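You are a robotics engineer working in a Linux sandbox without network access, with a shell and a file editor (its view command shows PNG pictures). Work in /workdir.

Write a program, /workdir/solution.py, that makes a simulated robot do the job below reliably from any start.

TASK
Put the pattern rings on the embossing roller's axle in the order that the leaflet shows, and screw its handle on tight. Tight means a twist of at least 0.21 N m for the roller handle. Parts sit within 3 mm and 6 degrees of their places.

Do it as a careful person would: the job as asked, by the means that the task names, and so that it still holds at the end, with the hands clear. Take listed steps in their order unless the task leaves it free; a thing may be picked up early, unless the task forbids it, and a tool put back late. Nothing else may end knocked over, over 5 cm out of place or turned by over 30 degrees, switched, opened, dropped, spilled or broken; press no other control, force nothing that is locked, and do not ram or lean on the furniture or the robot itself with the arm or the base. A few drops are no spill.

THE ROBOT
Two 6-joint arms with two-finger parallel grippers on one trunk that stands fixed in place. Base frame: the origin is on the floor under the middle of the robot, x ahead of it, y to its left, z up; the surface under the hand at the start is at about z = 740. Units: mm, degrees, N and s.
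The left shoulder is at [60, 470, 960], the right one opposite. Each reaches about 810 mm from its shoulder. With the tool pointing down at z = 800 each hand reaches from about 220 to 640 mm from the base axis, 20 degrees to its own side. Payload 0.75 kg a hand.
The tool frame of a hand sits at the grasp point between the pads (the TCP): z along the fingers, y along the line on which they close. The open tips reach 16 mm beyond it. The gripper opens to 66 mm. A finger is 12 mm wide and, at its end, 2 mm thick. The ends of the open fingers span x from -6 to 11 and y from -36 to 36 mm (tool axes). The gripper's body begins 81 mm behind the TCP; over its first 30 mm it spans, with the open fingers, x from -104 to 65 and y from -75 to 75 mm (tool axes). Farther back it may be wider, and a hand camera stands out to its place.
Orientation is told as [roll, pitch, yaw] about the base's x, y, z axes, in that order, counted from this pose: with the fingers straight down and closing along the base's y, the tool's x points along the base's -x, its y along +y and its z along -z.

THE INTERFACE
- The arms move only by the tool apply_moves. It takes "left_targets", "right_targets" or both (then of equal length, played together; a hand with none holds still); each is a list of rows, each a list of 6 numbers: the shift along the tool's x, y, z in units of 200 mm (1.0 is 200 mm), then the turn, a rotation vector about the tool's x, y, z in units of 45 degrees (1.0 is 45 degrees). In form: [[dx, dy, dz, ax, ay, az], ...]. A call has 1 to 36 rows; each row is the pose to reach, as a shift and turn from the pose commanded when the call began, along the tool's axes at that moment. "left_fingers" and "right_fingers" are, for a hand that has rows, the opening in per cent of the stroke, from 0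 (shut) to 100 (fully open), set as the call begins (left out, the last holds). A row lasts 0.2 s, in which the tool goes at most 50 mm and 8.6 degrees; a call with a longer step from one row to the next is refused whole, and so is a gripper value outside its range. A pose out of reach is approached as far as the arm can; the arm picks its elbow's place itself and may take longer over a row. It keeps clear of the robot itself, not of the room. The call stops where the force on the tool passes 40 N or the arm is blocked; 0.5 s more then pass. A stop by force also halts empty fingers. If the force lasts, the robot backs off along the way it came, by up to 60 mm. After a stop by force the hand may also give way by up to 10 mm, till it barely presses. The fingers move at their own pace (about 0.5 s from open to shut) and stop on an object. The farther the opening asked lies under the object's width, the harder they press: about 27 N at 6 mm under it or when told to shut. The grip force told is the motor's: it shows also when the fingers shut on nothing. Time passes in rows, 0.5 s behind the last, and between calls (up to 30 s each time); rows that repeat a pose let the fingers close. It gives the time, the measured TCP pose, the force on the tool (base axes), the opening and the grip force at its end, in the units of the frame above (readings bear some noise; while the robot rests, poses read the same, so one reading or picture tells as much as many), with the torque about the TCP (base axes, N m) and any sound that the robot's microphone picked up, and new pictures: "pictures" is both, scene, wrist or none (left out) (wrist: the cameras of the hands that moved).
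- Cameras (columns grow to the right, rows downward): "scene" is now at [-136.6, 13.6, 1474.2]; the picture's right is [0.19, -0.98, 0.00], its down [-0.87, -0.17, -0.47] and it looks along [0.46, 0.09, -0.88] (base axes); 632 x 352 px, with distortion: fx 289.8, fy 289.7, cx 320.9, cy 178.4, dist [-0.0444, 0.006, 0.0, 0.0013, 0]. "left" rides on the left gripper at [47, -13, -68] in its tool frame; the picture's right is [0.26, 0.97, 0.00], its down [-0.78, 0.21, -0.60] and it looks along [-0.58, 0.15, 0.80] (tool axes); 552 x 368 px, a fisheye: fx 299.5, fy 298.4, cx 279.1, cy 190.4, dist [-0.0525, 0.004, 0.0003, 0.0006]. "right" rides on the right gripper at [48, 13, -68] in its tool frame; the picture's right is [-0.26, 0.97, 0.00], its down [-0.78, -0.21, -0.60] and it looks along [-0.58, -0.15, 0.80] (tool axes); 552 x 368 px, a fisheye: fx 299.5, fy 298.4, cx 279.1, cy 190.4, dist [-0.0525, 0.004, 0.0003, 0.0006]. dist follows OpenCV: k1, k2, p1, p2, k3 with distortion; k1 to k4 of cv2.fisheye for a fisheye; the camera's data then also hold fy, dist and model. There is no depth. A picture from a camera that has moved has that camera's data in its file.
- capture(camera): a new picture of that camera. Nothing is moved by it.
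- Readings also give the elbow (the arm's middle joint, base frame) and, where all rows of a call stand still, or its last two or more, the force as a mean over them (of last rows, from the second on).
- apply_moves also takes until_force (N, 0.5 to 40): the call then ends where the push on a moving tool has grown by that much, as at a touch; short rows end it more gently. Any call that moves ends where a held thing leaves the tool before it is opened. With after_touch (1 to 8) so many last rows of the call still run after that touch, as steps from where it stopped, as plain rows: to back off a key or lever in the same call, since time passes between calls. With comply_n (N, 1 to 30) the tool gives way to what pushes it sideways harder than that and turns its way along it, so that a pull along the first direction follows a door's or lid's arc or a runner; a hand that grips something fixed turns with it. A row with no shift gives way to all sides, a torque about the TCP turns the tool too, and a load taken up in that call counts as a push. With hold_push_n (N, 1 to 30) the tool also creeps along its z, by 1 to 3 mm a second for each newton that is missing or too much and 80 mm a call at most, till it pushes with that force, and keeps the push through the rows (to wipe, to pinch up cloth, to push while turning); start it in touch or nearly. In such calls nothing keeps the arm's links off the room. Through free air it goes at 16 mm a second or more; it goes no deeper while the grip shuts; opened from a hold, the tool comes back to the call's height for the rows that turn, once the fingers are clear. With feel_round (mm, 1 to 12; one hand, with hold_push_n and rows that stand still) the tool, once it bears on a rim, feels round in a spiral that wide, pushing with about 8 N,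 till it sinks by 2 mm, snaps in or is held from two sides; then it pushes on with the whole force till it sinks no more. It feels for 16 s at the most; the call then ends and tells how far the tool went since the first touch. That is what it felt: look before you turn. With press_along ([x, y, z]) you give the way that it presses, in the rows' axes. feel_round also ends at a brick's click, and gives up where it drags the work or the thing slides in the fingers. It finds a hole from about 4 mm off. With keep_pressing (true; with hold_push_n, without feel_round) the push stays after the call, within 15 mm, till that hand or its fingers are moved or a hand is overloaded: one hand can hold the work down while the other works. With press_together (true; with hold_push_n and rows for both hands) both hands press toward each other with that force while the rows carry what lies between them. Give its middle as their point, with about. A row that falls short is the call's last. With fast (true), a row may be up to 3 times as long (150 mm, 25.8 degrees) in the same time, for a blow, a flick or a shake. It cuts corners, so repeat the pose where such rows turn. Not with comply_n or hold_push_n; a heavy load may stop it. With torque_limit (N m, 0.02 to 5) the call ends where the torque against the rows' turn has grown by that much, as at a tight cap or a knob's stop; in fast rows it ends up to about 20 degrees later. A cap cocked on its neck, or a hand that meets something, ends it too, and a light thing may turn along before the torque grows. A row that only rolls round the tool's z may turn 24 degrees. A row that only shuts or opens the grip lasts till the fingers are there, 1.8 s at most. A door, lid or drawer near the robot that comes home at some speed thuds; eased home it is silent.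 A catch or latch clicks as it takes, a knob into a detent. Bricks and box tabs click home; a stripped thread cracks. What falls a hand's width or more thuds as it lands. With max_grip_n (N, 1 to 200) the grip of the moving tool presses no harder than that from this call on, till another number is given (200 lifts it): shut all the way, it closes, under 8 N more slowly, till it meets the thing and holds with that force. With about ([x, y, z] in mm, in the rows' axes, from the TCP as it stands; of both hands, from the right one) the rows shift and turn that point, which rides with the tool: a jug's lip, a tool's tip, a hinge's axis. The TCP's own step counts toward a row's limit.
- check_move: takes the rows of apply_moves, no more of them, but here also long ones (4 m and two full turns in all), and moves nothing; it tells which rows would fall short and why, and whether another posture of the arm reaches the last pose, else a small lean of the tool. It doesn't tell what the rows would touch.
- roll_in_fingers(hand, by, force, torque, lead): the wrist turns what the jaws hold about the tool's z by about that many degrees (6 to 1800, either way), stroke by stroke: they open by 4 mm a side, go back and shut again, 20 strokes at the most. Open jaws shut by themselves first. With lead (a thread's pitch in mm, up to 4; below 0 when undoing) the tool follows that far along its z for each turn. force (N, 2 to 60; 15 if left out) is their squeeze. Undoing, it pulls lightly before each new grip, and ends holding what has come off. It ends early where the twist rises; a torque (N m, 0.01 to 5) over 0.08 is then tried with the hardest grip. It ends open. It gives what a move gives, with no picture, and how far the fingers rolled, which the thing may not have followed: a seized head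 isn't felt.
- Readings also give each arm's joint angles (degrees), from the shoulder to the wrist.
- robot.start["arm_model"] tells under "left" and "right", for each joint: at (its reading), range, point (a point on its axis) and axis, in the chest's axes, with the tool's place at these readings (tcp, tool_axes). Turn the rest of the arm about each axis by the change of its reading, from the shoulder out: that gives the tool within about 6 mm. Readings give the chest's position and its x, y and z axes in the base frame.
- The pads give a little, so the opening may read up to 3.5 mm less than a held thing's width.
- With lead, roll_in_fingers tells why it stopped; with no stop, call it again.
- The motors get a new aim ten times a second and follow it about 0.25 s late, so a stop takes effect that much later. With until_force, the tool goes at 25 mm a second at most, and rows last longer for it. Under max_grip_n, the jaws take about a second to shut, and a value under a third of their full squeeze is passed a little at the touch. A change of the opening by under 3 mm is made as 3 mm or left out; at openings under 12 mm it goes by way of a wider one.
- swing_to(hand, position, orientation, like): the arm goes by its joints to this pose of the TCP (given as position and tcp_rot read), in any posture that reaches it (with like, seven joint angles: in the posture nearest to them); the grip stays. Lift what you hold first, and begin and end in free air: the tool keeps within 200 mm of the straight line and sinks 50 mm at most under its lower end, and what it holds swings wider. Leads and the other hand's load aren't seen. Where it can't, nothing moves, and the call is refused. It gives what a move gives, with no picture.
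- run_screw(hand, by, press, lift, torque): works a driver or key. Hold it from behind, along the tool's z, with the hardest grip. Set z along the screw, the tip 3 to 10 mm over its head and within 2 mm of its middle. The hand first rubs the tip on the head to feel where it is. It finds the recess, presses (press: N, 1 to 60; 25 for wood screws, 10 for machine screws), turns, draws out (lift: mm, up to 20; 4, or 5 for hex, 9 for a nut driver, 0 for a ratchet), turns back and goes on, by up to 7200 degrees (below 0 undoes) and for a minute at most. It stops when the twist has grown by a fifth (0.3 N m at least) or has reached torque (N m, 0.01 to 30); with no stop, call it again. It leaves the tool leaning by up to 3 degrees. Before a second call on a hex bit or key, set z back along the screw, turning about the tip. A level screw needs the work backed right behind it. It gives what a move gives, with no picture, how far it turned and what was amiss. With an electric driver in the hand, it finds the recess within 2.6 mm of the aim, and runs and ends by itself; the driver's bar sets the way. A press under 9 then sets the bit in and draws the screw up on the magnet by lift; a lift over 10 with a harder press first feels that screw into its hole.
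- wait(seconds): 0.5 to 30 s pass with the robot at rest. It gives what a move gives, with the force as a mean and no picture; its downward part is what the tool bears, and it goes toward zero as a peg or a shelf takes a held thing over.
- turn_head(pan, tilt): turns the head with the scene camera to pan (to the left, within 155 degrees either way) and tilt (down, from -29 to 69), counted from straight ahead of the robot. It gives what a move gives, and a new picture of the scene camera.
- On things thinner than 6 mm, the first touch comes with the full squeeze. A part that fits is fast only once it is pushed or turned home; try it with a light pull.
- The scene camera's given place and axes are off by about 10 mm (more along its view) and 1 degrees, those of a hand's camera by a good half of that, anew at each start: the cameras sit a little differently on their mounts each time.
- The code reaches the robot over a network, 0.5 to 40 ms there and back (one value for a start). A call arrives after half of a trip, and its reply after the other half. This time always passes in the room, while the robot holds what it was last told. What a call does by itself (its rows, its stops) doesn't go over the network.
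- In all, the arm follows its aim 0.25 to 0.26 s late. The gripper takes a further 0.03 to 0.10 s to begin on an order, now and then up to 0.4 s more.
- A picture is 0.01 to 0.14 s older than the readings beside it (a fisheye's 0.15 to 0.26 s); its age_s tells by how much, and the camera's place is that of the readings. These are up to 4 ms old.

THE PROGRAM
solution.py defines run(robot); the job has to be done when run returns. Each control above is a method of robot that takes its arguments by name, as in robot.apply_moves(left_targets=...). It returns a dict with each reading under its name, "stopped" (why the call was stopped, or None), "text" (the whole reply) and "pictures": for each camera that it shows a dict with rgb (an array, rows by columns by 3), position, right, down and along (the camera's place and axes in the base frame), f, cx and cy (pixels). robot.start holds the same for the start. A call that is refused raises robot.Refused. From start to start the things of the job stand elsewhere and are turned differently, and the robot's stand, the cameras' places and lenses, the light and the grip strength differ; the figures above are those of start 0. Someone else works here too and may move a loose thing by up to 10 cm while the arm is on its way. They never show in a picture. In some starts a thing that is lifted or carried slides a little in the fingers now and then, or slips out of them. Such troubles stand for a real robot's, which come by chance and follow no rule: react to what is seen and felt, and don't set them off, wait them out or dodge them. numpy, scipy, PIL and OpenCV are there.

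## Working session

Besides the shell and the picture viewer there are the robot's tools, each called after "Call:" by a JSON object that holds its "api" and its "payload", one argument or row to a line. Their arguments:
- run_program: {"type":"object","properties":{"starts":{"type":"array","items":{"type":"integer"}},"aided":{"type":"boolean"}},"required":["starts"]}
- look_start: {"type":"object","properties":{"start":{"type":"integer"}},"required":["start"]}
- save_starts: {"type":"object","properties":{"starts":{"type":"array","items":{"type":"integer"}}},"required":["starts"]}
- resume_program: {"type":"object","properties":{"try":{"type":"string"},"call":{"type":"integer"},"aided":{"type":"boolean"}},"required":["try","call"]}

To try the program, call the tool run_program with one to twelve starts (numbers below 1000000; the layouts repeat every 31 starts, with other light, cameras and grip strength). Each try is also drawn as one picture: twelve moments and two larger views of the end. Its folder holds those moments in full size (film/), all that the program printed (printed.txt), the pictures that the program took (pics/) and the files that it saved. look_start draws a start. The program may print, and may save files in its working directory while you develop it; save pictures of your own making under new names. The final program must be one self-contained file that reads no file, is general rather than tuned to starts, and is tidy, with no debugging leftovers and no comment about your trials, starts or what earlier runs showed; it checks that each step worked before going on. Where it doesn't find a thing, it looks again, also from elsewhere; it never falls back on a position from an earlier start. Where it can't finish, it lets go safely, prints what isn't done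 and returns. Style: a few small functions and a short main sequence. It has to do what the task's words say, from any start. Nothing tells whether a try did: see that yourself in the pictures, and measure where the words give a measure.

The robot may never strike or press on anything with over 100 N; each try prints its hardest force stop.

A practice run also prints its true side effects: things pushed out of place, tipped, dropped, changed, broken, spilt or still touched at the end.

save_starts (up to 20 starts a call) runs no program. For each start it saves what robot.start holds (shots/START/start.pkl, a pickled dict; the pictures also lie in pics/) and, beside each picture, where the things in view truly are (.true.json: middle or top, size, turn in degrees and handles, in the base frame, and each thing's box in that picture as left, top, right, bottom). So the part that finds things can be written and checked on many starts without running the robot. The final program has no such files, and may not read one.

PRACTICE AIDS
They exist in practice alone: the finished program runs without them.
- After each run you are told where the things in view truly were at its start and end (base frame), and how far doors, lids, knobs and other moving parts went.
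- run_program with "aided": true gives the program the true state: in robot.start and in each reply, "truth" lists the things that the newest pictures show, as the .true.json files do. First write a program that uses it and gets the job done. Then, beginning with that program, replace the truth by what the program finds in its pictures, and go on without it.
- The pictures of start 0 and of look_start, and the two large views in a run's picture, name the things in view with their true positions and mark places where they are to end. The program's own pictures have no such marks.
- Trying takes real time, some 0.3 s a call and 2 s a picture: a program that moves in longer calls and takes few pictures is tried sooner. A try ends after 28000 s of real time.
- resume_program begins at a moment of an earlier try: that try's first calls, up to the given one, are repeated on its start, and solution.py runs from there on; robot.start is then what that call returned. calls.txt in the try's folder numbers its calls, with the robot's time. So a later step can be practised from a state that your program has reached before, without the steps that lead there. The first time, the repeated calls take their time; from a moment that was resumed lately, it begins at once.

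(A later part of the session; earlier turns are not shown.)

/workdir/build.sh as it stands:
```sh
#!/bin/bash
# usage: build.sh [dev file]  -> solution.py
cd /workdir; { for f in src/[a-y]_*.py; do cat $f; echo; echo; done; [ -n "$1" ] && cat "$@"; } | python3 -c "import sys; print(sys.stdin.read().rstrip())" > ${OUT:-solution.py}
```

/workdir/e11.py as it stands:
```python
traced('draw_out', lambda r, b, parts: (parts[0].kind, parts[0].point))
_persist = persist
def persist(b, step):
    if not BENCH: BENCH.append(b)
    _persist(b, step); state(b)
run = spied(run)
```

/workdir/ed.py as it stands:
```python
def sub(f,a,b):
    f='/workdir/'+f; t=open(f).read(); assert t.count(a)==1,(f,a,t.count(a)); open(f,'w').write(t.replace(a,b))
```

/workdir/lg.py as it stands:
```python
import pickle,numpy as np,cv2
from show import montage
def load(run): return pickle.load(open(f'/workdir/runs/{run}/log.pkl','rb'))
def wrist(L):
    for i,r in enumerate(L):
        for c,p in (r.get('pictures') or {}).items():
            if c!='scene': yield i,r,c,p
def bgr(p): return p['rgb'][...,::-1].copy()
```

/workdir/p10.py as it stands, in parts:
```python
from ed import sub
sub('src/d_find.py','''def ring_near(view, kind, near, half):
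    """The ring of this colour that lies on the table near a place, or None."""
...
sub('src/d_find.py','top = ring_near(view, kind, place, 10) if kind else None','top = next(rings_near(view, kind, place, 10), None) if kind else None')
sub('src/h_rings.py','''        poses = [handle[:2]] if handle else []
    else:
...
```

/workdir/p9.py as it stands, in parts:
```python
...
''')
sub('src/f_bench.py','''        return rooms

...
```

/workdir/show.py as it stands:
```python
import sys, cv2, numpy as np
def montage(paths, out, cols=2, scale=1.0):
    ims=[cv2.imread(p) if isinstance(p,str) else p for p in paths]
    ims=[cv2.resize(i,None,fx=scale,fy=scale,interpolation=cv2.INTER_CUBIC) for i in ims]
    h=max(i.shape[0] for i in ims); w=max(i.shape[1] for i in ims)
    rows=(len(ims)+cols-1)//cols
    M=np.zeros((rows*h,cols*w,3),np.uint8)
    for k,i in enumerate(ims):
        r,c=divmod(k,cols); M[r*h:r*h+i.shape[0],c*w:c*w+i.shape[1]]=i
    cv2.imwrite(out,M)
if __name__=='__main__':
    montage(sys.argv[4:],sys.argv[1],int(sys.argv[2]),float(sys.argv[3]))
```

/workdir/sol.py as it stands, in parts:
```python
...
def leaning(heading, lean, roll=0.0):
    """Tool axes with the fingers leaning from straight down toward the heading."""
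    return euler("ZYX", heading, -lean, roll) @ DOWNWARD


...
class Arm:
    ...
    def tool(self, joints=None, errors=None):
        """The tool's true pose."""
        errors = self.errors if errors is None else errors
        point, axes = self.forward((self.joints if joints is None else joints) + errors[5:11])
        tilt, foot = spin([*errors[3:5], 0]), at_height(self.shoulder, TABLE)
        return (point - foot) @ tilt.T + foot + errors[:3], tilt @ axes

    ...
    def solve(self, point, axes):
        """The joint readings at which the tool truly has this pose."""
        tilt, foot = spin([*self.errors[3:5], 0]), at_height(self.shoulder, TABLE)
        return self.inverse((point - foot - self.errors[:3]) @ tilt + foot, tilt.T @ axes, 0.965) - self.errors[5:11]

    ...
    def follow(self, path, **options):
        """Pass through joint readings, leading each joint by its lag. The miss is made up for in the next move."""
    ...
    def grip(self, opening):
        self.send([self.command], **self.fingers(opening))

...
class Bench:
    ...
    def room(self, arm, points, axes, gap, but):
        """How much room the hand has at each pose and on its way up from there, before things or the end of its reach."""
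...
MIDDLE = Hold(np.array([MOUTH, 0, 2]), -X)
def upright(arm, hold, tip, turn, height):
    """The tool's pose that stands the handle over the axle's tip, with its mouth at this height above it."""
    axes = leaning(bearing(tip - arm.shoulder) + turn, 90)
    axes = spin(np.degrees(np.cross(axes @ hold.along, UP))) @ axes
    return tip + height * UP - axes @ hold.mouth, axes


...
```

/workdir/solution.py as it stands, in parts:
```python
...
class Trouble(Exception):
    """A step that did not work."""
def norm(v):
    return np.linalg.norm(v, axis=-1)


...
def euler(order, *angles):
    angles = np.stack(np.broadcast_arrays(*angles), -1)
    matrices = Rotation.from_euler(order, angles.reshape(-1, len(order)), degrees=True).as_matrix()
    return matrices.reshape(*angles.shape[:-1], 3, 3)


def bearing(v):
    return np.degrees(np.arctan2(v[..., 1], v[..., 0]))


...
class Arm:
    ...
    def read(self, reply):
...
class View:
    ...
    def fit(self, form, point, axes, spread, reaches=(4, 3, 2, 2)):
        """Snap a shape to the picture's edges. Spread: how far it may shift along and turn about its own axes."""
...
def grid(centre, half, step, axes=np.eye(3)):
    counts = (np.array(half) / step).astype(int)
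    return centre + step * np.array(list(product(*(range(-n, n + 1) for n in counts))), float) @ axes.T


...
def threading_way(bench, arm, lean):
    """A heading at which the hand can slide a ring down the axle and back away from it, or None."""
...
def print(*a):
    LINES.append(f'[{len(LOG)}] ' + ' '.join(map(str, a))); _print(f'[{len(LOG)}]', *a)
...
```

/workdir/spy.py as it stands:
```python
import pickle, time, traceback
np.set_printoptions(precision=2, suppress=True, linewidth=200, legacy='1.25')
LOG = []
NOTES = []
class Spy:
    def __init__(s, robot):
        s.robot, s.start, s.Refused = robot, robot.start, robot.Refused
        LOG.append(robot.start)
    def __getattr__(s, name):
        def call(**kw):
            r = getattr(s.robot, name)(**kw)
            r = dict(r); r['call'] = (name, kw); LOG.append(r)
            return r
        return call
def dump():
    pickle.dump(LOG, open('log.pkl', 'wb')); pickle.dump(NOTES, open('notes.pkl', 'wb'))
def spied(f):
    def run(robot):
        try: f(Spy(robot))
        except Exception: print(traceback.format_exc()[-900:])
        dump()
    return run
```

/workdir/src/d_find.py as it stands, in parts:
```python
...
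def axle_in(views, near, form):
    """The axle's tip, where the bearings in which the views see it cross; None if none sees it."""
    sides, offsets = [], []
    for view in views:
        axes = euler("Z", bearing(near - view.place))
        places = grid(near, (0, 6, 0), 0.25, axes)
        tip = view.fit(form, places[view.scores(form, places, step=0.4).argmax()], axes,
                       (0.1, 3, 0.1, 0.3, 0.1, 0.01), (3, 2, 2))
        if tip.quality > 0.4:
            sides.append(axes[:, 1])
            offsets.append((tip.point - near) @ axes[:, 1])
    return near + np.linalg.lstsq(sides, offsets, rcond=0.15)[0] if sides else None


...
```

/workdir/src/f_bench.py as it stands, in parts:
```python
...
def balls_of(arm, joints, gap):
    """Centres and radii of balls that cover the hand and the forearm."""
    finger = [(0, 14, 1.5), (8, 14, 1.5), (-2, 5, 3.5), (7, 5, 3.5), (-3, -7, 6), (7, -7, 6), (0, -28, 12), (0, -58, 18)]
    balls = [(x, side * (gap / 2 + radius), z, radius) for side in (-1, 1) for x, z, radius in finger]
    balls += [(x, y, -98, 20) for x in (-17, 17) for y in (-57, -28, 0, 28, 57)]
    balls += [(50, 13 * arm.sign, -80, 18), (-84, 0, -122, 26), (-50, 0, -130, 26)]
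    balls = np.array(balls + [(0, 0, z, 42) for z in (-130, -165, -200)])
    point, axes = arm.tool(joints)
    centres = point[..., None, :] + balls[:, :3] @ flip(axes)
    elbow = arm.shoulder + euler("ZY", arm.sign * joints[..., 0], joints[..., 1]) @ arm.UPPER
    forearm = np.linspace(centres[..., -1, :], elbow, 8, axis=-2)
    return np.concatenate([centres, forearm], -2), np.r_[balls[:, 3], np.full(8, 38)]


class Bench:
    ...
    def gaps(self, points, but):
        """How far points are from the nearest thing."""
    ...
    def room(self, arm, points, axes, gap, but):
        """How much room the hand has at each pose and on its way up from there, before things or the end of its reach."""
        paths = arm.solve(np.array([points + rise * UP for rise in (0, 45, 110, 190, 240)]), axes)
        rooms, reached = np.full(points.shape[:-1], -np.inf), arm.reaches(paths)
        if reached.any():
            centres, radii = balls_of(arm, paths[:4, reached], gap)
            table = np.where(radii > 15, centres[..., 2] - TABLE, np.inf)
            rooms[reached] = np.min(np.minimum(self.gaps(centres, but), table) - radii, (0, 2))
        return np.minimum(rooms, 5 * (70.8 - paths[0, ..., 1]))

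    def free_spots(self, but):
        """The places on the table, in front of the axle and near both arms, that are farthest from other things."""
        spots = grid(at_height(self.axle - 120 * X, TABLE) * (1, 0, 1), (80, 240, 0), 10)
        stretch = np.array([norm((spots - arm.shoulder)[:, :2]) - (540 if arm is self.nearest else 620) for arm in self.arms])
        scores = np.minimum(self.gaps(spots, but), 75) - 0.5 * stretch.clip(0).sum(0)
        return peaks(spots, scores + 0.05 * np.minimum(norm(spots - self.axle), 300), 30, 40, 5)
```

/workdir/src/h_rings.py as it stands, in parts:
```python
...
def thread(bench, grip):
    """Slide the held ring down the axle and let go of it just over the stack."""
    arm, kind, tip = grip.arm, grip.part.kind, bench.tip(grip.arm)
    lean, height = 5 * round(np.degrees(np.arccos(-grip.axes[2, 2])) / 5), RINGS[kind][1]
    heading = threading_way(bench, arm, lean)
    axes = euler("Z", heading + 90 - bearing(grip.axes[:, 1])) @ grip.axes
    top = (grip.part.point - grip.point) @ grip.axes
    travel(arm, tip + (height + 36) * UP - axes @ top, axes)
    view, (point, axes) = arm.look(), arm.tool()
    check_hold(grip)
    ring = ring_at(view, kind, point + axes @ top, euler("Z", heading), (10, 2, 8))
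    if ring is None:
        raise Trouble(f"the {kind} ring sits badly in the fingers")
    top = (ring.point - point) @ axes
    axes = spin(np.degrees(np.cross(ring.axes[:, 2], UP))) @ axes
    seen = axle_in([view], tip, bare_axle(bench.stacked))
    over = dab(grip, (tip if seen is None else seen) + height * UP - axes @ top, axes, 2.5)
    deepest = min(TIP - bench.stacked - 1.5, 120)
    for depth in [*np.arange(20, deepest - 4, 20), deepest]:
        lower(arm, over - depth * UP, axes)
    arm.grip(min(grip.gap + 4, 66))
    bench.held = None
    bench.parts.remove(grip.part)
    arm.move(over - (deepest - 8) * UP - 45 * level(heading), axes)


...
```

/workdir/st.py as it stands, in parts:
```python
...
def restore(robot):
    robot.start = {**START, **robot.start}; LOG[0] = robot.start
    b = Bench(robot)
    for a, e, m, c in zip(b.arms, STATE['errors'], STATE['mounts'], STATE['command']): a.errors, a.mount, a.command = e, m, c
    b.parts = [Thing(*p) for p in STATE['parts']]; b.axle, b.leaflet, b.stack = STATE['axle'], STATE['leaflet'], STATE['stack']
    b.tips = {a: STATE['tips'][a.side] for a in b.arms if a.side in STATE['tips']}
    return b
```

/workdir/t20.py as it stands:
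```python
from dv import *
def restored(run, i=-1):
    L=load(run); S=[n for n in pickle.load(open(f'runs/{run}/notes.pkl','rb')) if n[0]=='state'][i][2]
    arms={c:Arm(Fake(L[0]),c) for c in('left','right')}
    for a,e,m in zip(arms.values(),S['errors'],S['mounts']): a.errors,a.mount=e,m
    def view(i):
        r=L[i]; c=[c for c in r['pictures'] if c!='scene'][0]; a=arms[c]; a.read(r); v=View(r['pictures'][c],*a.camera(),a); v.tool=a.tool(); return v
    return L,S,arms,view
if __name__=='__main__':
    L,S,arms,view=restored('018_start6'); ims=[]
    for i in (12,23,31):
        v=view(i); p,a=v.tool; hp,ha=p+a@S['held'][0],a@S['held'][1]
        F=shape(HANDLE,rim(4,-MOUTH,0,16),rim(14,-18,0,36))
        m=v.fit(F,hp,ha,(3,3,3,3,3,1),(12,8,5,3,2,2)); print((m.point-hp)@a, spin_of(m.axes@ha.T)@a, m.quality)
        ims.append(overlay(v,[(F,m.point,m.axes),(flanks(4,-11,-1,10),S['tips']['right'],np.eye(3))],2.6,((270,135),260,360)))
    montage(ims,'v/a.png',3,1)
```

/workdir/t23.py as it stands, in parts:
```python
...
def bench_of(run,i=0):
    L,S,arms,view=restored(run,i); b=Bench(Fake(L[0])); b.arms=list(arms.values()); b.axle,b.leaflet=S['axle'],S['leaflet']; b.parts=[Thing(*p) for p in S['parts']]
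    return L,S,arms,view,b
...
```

View /workdir/v/a.png

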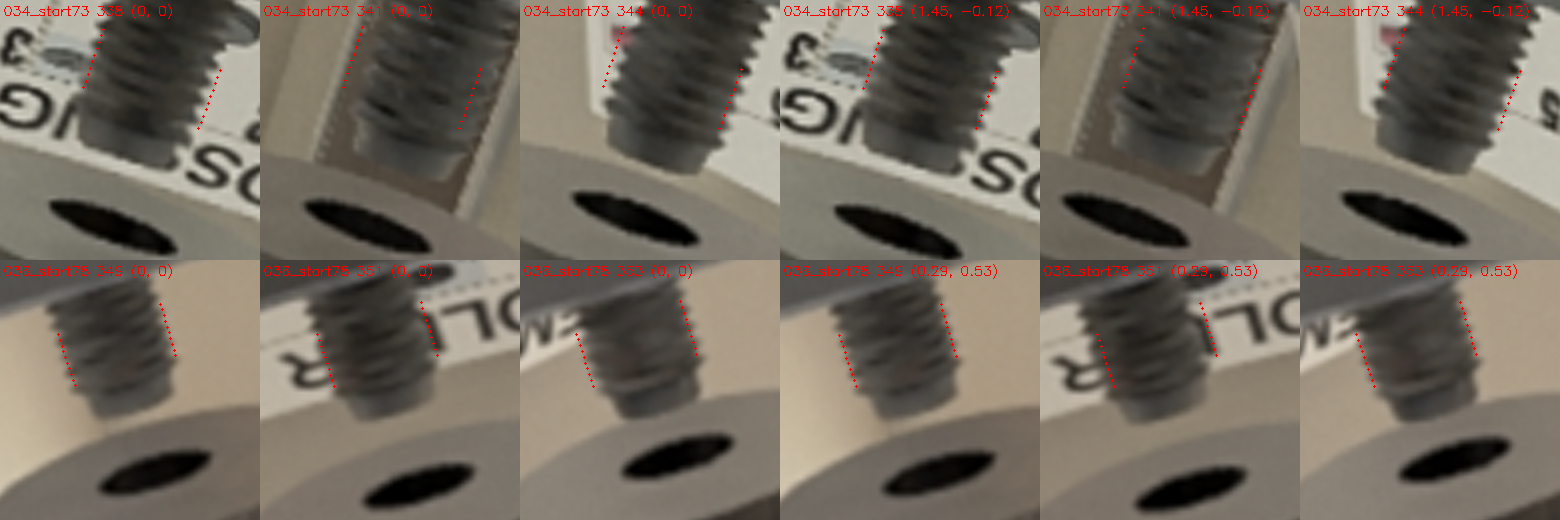

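```bash
cd /workdir; rm -rf src_old3; cp -r src src_old3; cat > p20.py <<'EOF'
from ed import sub
sub('src/d_find.py','''    sides, offsets = [], []
    for view in views:
        axes = euler("Z", bearing(near - view.place))
        places = grid(near, (0, 6, 0), 0.25, axes)
        tip = view.fit(form, places[view.scores(form, places, step=0.4).argmax()], axes,
                       (0.1, 3, 0.1, 0.3, 0.1, 0.01), (3, 2, 2))
''','''    places, sides, offsets = grid(near, (6, 6, 0), 0.3), [], []
    scores = np.mean([view.scores(form, places, step=0.4) for view in views], 0) - 0.015 * norm(places - near)
    for view in views:
        axes = euler("Z", bearing(near - view.place))
        tip = view.fit(form, places[scores.argmax()], axes, (0.1, 3, 0.1, 0.3, 0.1, 0.01), (3, 2, 2))
''')
sub('src/f_bench.py','''    finger = [(0, 14, 1.5), (8, 14, 1.5), (-2, 5, 3.5), (7, 5, 3.5), (-3, -7, 6), (7, -7, 6), (0, -28, 12), (0, -58, 18)]
''','''    finger = [(0, 14, 1.5), (8, 14, 1.5), (-2, 5, 3.5), (7, 5, 3.5),
              (-3, -7, 6), (7, -7, 6), (0, -28, 12), (0, -58, 18)]
''')
sub('src/f_bench.py','''"""How much room the hand has at each pose and on its way up from there, before things or the end of its reach."""''','''"""The room that things and its own reach leave the hand at each pose and on its way up from there."""''')
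sub('src/f_bench.py','''        stretch = np.array([norm((spots - arm.shoulder)[:, :2]) - (540 if arm is self.nearest else 620) for arm in self.arms])
        scores = np.minimum(self.gaps(spots, but), 75) - 0.5 * stretch.clip(0).sum(0)
''','''        stretch = sum((norm((spots - arm.shoulder)[:, :2]) - (540 if arm is self.nearest else 620)).clip(0)
                      for arm in self.arms)
        scores = np.minimum(self.gaps(spots, but), 75) - 0.5 * stretch
''')
EOF
cat ed.py; python3 p20.py; ./build.sh; awk 'length>120' solution.py; python3 -m pyflakes solution.py 2>&1 | head; python3 - <<'EOF'
import ast,re
s=open('/workdir/solution.py').read(); t=ast.parse(s)
names=set()
for n in ast.walk(t):
    if isinstance(n,(ast.FunctionDef,ast.ClassDef)): names.add(n.name)
    if isinstance(n,ast.Name) and isinstance(n.ctx,ast.Store): names.add(n.id)
    if isinstance(n,ast.Attribute) and isinstance(n.ctx,ast.Store): names.add(n.attr)
    if isinstance(n,ast.arg): names.add(n.arg)
print([n for n in names if len(re.findall(r'\b'+n+r'\b',s))<2])
EOF
```

```text
def sub(f,a,b):
    f='/workdir/'+f; t=open(f).read(); assert t.count(a)==1,(f,a,t.count(a)); open(f,'w').write(t.replace(a,b))
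python3.13: No module named pyflakes
[]
```

```bash
cd /workdir; OUT=sol.py ./build.sh; cat t23.py | head -30; cat > t53.py <<'EOF'
from t23 import *
b=bench_of('036_start75',0)
b=b[0] if isinstance(b,tuple) else b
arm=b.arms[0]
try: print(b.room(arm,np.zeros((7,0,3)),leaning(0,30),0,None).shape)
except Exception as e: print('ERR',repr(e))
EOF
python3 t53.py
```

```text
from t20 import *
def bench_of(run,i=0):
    L,S,arms,view=restored(run,i); b=Bench(Fake(L[0])); b.arms=list(arms.values()); b.axle,b.leaflet=S['axle'],S['leaflet']; b.parts=[Thing(*p) for p in S['parts']]
    return L,S,arms,view,b
if __name__=='__main__':
    for run,side,n,calls in (('024_start24','right',6,(268,269,271,322,329)),('024_start12','left',10,(331,430,437))):
        L,S,arms,view,b=bench_of(run); b.stack=ORDER[:n]; b.parts=[]; a=arms[side]
        for i in calls:
            a.read(L[i]); C,R=balls_of(a,a.joints,a.width); P=b.posts(None); p,ax=a.tool()
            g=np.hypot((norm(C[:,None,:2]-P[:,:2])-P[:,2]).clip(0),(C[:,2:]-P[:,3]).clip(0))-R[:,None]
            o=np.argsort(g.ravel())[:3]
            print(run,i,p-b.axle,round(bearing(ax[:,2])),round(np.degrees(np.arccos(-ax[2,2]))),a.width,[(((C[k//len(P)]-p)@ax).round().tolist(),k%len(P),g.ravel()[k].round(1)) for k in o])
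    L,S,arms,view,b=bench_of('024_start24'); ims=[]
    def box(h,top):
        parts=[]
        for f,o in zip(level(np.arange(4)*90),level(np.arange(4)*90+90)):
            c=h*(f+o); parts+=[edge(c,c+top*UP,f,o,10),edge(c+top*UP,c+top*UP-2*h*o,f,UP,10),edge(c,c-2*h*o,f,f,10)]
        return shape(*parts)
    for i in [i for i,r,c,p in wrist(L) if i in(268,) or 95<i<125][:3]+[268]:
        v=view(i); ims.append(overlay(v,[(box(30,46),at_height(b.axle,TABLE),np.eye(3))],1.4,None,str(i)))
    montage(ims,'v/a.png',2,1)Traceback (most recent call last):
  File "/workdir/t53.py", line 4, in <module>
    arm=b.arms[0]
        ^^^^^^
AttributeError: 'list' object has no attribute 'arms'
```

```bash
cd /workdir; sed -i 's/b=b\[0\] if isinstance(b,tuple) else b/b=b[-1]/' t53.py; python3 t53.py; python3 - <<'EOF'
import sys; sys.path.insert(0,'/workdir')
from lg import load
import glob,os
for d in sorted(glob.glob('/workdir/runs/036_*'))[:12]:
    L=load(os.path.basename(d))
    for i,r in enumerate(L):
        if r.get('stopped'):
            s='left' if 'left_targets' in r['call'][1] else 'right'
            print(os.path.basename(d),i,r['stopped'],r[s+'_moment'],r[s+'_wrist_force'])
EOF
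```

```text
(7, 0)
036_start126 441 stopped in row 3 (left hand): the torque grew by the amount asked; the commanded pose is now the measured one [-0.05, -0.09, -0.08] [-4.1, 7.4, 0.2]
036_start75 600 stopped in row 15 (left hand): the torque grew by the amount asked; the commanded pose is now the measured one [0.09, 0.02, -0.2] [3.9, -1.3, -0.1]
036_start76 438 stopped in row 15 (left hand): the torque grew by the amount asked; the commanded pose is now the measured one [-0.01, 0.01, -0.21] [5.7, -2.1, -0.5]
036_start77 402 stopped in row 21 (right hand): the torque grew by the amount asked; the commanded pose is now the measured one [-0.1, 0.21, -0.13] [1.0, 3.9, 0.1]
036_start78 437 stopped in row 5 (right hand): the torque grew by the amount asked; the commanded pose is now the measured one [-0.04, 0.04, -0.12] [-5.1, -3.5, 0.9]
036_start79 426 stopped in row 11 (right hand): the torque grew by the amount asked; the commanded pose is now the measured one [-0.05, 0.0, -0.09] [2.3, 1.1, 1.2]
036_start80 419 stopped in row 3 (right hand): the torque grew by the amount asked; the commanded pose is now the measured one [0.02, 0.01, -0.22] [-7.0, -4.6, 1.4]
036_start81 468 stopped in row 19 (right hand): the torque grew by the amount asked; the commanded pose is now the measured one [0.02, -0.02, -0.17] [4.1, 6.5, 0.4]
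036_start82 462 stopped in row 14 (left hand): the torque grew by the amount asked; the commanded pose is now the measured one [0.05, 0.04, -0.16] [5.7, -2.2, -0.8]
036_start83 452 stopped in row 3 (left hand): the torque grew by the amount asked; the commanded pose is now the measured one [-0.04, -0.03, -0.15] [-2.4, 5.3, 0.9]
036_start84 428 stopped in row 16 (right hand): the torque grew by the amount asked; the commanded pose is now the measured one [-0.02, 0.04, -0.16] [1.4, 4.2, -0.3]
036_start98 413 stopped in row 16 (right hand): the torque grew by the amount asked; the commanded pose is now the measured one [0.06, 0.02, -0.17] [1.7, 5.7, -1.0]
```

```bash
cd /workdir; grep -l -i "torque" e*.py p*.py t*.py an*.py 2>/dev/null; grep -n -i "torque" e*.py | head -20; ls runs | head -60 | tr '\n' ' '; ls runs/036_start76; tail -12 runs/036_start76/calls.txt | cut -c1-220
```

```text
e13.py
e14.py
e13.py:17:        arm.follow([arm.solve(*pose(t, -9)) for t in np.arange(turn + 24, turn - 1, -6)], torque_limit=0.3); tr(arm, turn, mouth)
e14.py:18:        stopped = arm.follow([arm.solve(*pose(t, z)) for t in np.linspace(50, -40, 16)[1:]], torque_limit=0.25, pictures='wrist'); tr(arm, k, mouth)
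002_start1 004_start1 005_start10 006_start12 006_start13 006_start16 006_start29 006_start5 006_start6 007_start12 007_start13 007_start16 007_start5 007_start6 008_start14 008_start19 008_start26 009_start26 009_start6 010_start26 011_start6 012_start6 013_start6 014_start6 015_start6 016_start6 017_start1 017_start6 018_start6 019_start6 020_start6 021_start6 022_start6 023_start6 024_start0 024_start12 024_start14 024_start23 024_start24 024_start5 025_start24 026_start24 027_start31 027_start33 027_start43 027_start45 027_start55 027_start58 028_start33 028_start54 028_start58 028_start61 029_start33 030_start33 031_start3 031_start4 031_start64 031_start85 031_start86 031_start89 calls.txt
film
film.png
log.pkl
notes.pkl
pics
printed.txt
solution.py
440 805.3 s apply_moves
441 806.3 s apply_moves
442 807.9 s apply_moves
443 810.2 s apply_moves
444 812.3 s swing_to
445 814.3 s swing_to
446 815.1 s apply_moves
447 816.0 s apply_moves
448 818.6 s apply_moves
449 819.3 s swing_to
450 820.2 s apply_moves
451 821.0 s swing_to
```

```bash
cd /workdir; cat mkstate.py; echo ----; cat e22.py; echo ----; cat e14.py; sed -n 438,446p runs/036_start126/calls.txt; python3 - <<'EOF'
import sys; sys.path.insert(0,'/workdir')
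from lg import load
L=load('036_start126')
for i in range(430,444):
    r=L[i]; print(i,r['call'][0],len(r['call'][1].get('left_targets',[])),r['left_tcp_rot'],r['left_moment'],r['left_gripper_width'],r['left_joint angles'],r['stopped'])
print(L[441]['text'])
EOF
```

```text
import pickle,sys,base64,zlib
run=sys.argv[1]; N=[n for n in pickle.load(open(f'runs/{run}/notes.pkl','rb')) if n[0]=='state']; L=pickle.load(open(f'runs/{run}/log.pkl','rb'))
n=N[int(sys.argv[2]) if len(sys.argv)>2 else -1]; print('log index',n[1],list(n[2]))
start={k:v for k,v in L[0].items() if k in('arm_model','chest position')}
open('st.py','w').write(f'''import base64
STATE, START = pickle.loads(base64.b64decode({base64.b64encode(pickle.dumps((n[2],start)))!r}))
def restore(robot):
    robot.start = {{**START, **robot.start}}; LOG[0] = robot.start
    b = Bench(robot)
    for a, e, m, c in zip(b.arms, STATE['errors'], STATE['mounts'], STATE['command']): a.errors, a.mount, a.command = e, m, c
    b.parts = [Thing(*p) for p in STATE['parts']]; b.axle, b.leaflet, b.stack = STATE['axle'], STATE['leaflet'], STATE['stack']
    b.tips = {{a: STATE['tips'][a.side] for a in b.arms if a.side in STATE['tips']}}
    return b
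''')
----
@spied
def run(robot):
    b = restore(robot); BENCH.append(b)
    make_room(b, 0)
    print(LINES[-6:], [(p.kind, p.point) for p in b.parts if hemmed_in(b, p)])
----
def tr(arm, tag, mouth=None):
    r = arm.reply; t = [t for t in r.get('truth', []) if t['name'] == 'roller handle']; ax = [t['yaw'] for t in r.get('truth', []) if t['name'] == 'roller axle']
    p, a = arm.tool()
    print(tag, (p + a @ mouth - STATE['tips'][arm.side]).round(1), round(bearing(a[:, 2])), 'w', arm.width, 'M', r[arm.side + '_moment'][2], t and (t[0]['centre'][2], t[0]['yaw']), ax, (r['stopped'] or '')[:90])
@spied
def run(robot):
    b = restore(robot); arm = b.arms[1]; held, heading = STATE['held'], STATE['heading']; tip = b.tip(arm)
    mouth = held[0] - MOUTH * held[1][:, 2]
    def pose(turn, above):
        axes = leaning(heading + turn, 90); axes = spin(np.degrees(np.cross(axes @ held[1][:, 2], UP))) @ axes
        return tip + above * UP - axes @ mouth, axes
    for k in range(20):
        z = -8 - 0.25 * k
        arm.grip(56)
        arm.follow([arm.solve(*pose(t, z)) for t in np.linspace(-40, 50, 13)[1:]])
        arm.move(*pose(50, z), within=1.5, tries=3)
        arm.grip(0)
        stopped = arm.follow([arm.solve(*pose(t, z)) for t in np.linspace(50, -40, 16)[1:]], torque_limit=0.25, pictures='wrist'); tr(arm, k, mouth)
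        if stopped: break
    state(b); NOTES[-1][2].update(held=held, heading=heading)
438 816.3 s apply_moves
439 817.2 s apply_moves
440 818.7 s apply_moves
441 820.1 s apply_moves
442 821.1 s apply_moves
443 821.8 s apply_moves
444 822.8 s apply_moves
445 824.4 s apply_moves
446 826.9 s apply_moves
430 apply_moves 1 [130.2, -88.2, -126.8] [0.02, -0.21, 0.14] 25.1 [57.2, 45.4, 0.0, 76.3, 72.5, -65.9, -55.7] None
431 apply_moves 22 [55.7, -88.7, -143.0] [-0.12, 0.16, 0.19] 25.1 [24.9, 45.5, 0.0, 76.4, -75.2, -66.3, 54.0] None
432 apply_moves 1 [51.1, -87.9, -138.5] [-0.09, 0.07, 0.0] 56.1 [24.7, 45.7, 0.0, 76.3, -75.9, -66.4, 53.6] None
433 apply_moves 21 [110.1, -87.6, -106.9] [0.0, 0.07, -0.15] 56.1 [57.1, 45.3, 0.0, 77.4, 72.2, -65.9, -55.5] None
434 apply_moves 2 [117.9, -88.2, -114.1] [0.05, 0.02, -0.13] 56.1 [57.4, 45.6, 0.0, 76.4, 73.0, -66.2, -55.8] None
435 apply_moves 1 [117.8, -88.2, -114.1] [0.03, 0.08, -0.03] 25.1 [57.4, 45.6, 0.0, 76.4, 73.0, -66.2, -55.9] None
436 apply_moves 20 [54.3, -88.2, -141.2] [0.12, 0.07, 0.38] 25.1 [24.7, 45.4, 0.0, 77.0, -75.1, -66.1, 53.2] None
437 apply_moves 1 [51.0, -87.5, -138.2] [-0.14, 0.03, -0.07] 56.1 [24.7, 45.5, 0.0, 77.0, -75.8, -66.1, 52.9] None
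438 apply_moves 20 [112.7, -87.7, -109.4] [0.01, 0.04, -0.17] 56.1 [57.3, 45.5, 0.0, 77.0, 72.4, -66.0, -55.6] None
439 apply_moves 2 [130.6, -88.3, -126.9] [0.01, -0.01, -0.11] 56.1 [57.3, 45.5, 0.0, 76.3, 72.7, -66.3, -55.6] None
440 apply_moves 1 [138.4, -88.5, -134.6] [0.04, -0.08, -0.1] 25.1 [57.3, 45.5, 0.0, 76.3, 72.8, -66.3, -55.3] None
441 apply_moves 20 [124.6, -88.8, -133.2] [-0.05, -0.09, -0.08] 25.1 [54.3, 39.4, 0.0, 88.2, 58.7, -56.9, -43.6] stopped in row 3 (left hand): the torque grew by the amount asked; the commanded pose is now the measured one
442 apply_moves 1 [132.6, -88.7, -141.1] [-0.04, 0.16, -0.05] 56.1 [54.3, 39.5, 0.0, 88.1, 58.7, -57.1, -43.6] None
443 apply_moves 1 [133.5, -88.7, -141.9] [-0.02, 0.19, -0.05] 56.1 [54.3, 39.5, 0.0, 88.1, 58.7, -57.1, -43.6] None
clock: 820.1
left_position: [534.3, 55.2, 972.8]
left_tcp_rot: [124.6, -88.8, -133.2]
left_wrist_force: [-4.1, 7.4, 0.2]
left_moment: [-0.05, -0.09, -0.08]
left_gripper_width: 25.1
left_grip_force: 21.9
left_joint angles: [54.3, 39.4, 0.0, 88.2, 58.7, -56.9, -43.6]
left_elbow: [198.0, 277.9, 1154.0]
right_position: [297.5, -402.2, 1051.5]
right_tcp_rot: [-0.9, 0.2, 15.2]
right_wrist_force: [-1.0, 0.0, 0.2]
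right_moment: [-0.02, 0.01, 0.01]
right_gripper_width: 66.0
right_grip_force: 0.0
right_joint angles: [16.6, -21.0, 0.0, 113.0, -0.9, 88.4, 1.5]
right_elbow: [10.0, -485.0, 1261.1]
left joints allow a turn about the tool's z of: [130.0, -210.0]
chest position: [0.1, 0.1, 959.8]
chest axes: [[1.0, 0.0, -0.0001], [0.0, 1.0, 0.0], [0.0001, 0.0, 1.0]]
head pan, tilt: [0.0, 51.9]
stopped in row 3 (left hand): the torque grew by the amount asked; the commanded pose is now the measured one
```

```bash
cd /workdir; python3 mkstate.py 036_start126 -1; cat > e23.py <<'EOF'
def tr(arm, tag):
    r = arm.reply; t = [t for t in r.get('truth', []) if t['name'] == 'roller handle']; ax = [t.get('yaw') for t in r.get('truth', []) if t['name'] == 'roller axle']
    p, a = arm.tool()
    print(tag, 'hand', round(bearing(a[:, 2]), 1), 'w', arm.width, 'M', r[arm.side + '_moment'][2], t and (t[0]['centre'][2], t[0].get('yaw')), ax, (r['stopped'] or '')[:60])
@spied
def run(robot):
    b = restore(robot); arm = b.arms[0]; tip = b.tips[arm]; arm.command = arm.joints.copy()
    t0 = bearing(arm.tool()[1][:, 2]) - bearing(tip - arm.shoulder)
    for k in range(1, 15):
        arm.trim *= 0
        arm.follow([arm.solve(*upright(arm, MIDDLE, tip, t0 - 1.0 * k, -11))], pictures='wrist'); tr(arm, k)
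        if arm.reply[arm.side + '_moment'][2] > 0.8: break
    arm.grip(56)
    for k in range(15, 19):
        arm.trim *= 0
        arm.follow([arm.solve(*upright(arm, MIDDLE, tip, t0 - 1.0 * k, -11))], pictures='wrist'); tr(arm, k)
EOF
./build.sh spy.py st.py e23.py
```

```text
log index 443 ['errors', 'mounts', 'command', 'parts', 'axle', 'leaflet', 'tips', 'stack']
```

Call:
{"api": "resume_program", "payload": {
  "try": "036_start126",
  "call": 441,
  "aided": true
}}

```text
start 126: the program ran to its end; ended at 838 s after 19 calls; force stops 0; side effects: none; picture: runs/037_start126/film.png
truly, at the start (base frame, mm): guide ring middle [335.0, 230.0, 744.0], turned 3.0 degrees; spacer ring middle [454.0, 26.0, 745.0], turned -38.0 degrees; fluted ring middle [612.0, 33.0, 744.0], turned 95.0 degrees; ribbed ring middle [328.0, 71.0, 747.0], turned -81.0 degrees; beaded ring middle [587.0, 265.0, 745.0], turned -21.0 degrees; quilted ring middle [569.0, 164.0, 751.0], turned -80.0 degrees; beaded ring middle [594.0, -84.0, 745.0], turned 64.0 degrees; ribbed ring middle [496.0, 250.0, 747.0], turned 166.0 degrees; fluted ring middle [414.0, 147.0, 744.0], turned -162.0 degrees; spacer ring middle [463.0, -92.0, 745.0], turned -27.0 degrees; guide ring middle [701.0, -226.0, 744.0], turned 16.0 degrees; roller handle middle [377.0, -175.0, 754.0], turned -10.0 degrees; roller axle middle [540.0, 60.0, 845.0], turned -90.0 degrees
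truly, at the end (base frame, mm): guide ring middle [540.0, 60.0, 806.0], turned 24.0 degrees; spacer ring middle [540.0, 60.0, 916.0], turned -26.0 degrees; fluted ring middle [540.0, 60.0, 906.0], turned 114.0 degrees; ribbed ring middle [540.0, 60.0, 894.0], turned -50.0 degrees; ribbed ring middle [540.0, 60.0, 837.0], turned 174.0 degrees; fluted ring middle [540.0, 60.0, 825.0], turned -145.0 degrees; guide ring middle [540.0, 60.0, 925.0], turned 59.0 degrees; roller handle middle [540.0, 60.0, 957.0], turned 77.0 degrees; leaflet middle [773.0, 50.0, 873.0], turned -93.0 degrees; pink macaron box right front ear middle [366.0, -391.0, 741.0], turned to -0.0 degrees (shut 90.0, open 0.0); pink macaron box right side middle [366.0, -493.0, 741.0], turned to -0.0 degrees (shut 90.0, open 0.0); pink macaron box front wall middle [462.0, -393.0, 741.0], turned to -0.0 degrees (shut 90.0, open 0.0); pink macaron box wall top middle [462.0, -365.0, 741.0], turned to -0.0 degrees (shut 90.0, open 0.0); pink macaron box inner wall middle [462.0, -338.0, 741.0], turned to 0.0 degrees (shut 90.0, open 0.0); pink macaron box middle [462.0, -493.0, 741.0], turned -180.0 degrees; pink macaron box right back ear middle [367.0, -594.0, 741.0], turned to 0.0 degrees (shut 90.0, open 0.0)
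truly, parts that move: pink macaron box right front ear turns from 90 (shut) to 0 (open) degrees: -0 at the start, -0 to -0 on the way, -0 at the end; pink macaron box right side turns from 90 (shut) to 0 (open) degrees: -0 at the start, -0 to -0 on the way, -0 at the end; pink macaron box front wall turns from 90 (shut) to 0 (open) degrees: -0 at the start, -0 to -0 on the way, -0 at the end; pink macaron box wall top turns from 90 (shut) to 0 (open) degrees: -0 at the start, -0 to -0 on the way, -0 at the end; pink macaron box inner wall turns from 90 (shut) to 0 (open) degrees: 0 at the start, 0 to 0 on the way, 0 at the end; pink macaron box left front ear turns from 90 (shut) to 0 (open) degrees: -0 at the start, -0 to -0 on the way, -0 at the end; pink macaron box right back ear turns from 90 (shut) to 0 (open) degrees: 0 at the start, 0 to 0 on the way, 0 at the end
1 hand -8.0 w 25.1 M 0.22 (957.0, 84.0) [-92.0] 
2 hand -8.9 w 25.1 M 0.18 (957.0, 83.0) [-93.0] 
3 hand -10.0 w 25.1 M 0.59 (957.0, 83.0) [-93.0] 
4 hand -10.7 w 25.4 M 0.53 (957.0, 83.0) [-93.0] 
5 hand -11.6 w 25.4 M 0.57 (957.0, 82.0) [-93.0] 
6 hand -12.9 w 25.4 M 0.58 (957.0, 81.0) [-93.0] 
7 hand -13.5 w 25.4 M 0.56 (957.0, 81.0) [-93.0] 
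8 hand -14.6 w 25.4 M 0.55 (957.0, 81.0) [-93.0] 
9 hand -15.7 w 25.7 M 0.54 (957.0, 80.0) [-93.0] 
10 hand -16.6 w 25.7 M 0.57 (957.0, 80.0) [-93.0] 
11 hand -17.9 w 25.7 M 0.56 (957.0, 79.0) [-93.0] 
12 hand -18.8 w 25.7 M 0.68 (957.0, 79.0) [-93.0] 
13 hand -19.6 w 25.7 M 0.57 (957.0, 78.0) [-93.0] 
14 hand -20.9 w 25.7 M 0.65 (957.0, 77.0) [-93.0] 
15 hand -22.2 w 55.8 M 0.1 (957.0, 77.0) [-93.0] 
16 hand -23.2 w 55.8 M 0.12 (957.0, 77.0) [-93.0] 
17 hand -24.1 w 55.8 M 0.11 (957.0, 77.0) [-93.0] 
18 hand -25.2 w 55.8 M 0.09 (957.0, 77.0) [-93.0]
```

```bash
cd /workdir; cat > p21.py <<'EOF'
from ed import sub
sub('src/h_rings.py','''    heading = threading_way(bench, arm, lean)
    axes =''','''    heading = threading_way(bench, arm, lean)
    if heading is None:
        raise Trouble(f"the {kind} ring cannot go down the axle as it is held")
    axes =''')
EOF
python3 p21.py; ./build.sh spy.py e10.py e11.py; python3 -c "import ast;ast.parse(open('solution.py').read())"
```

```text
(no output)
```

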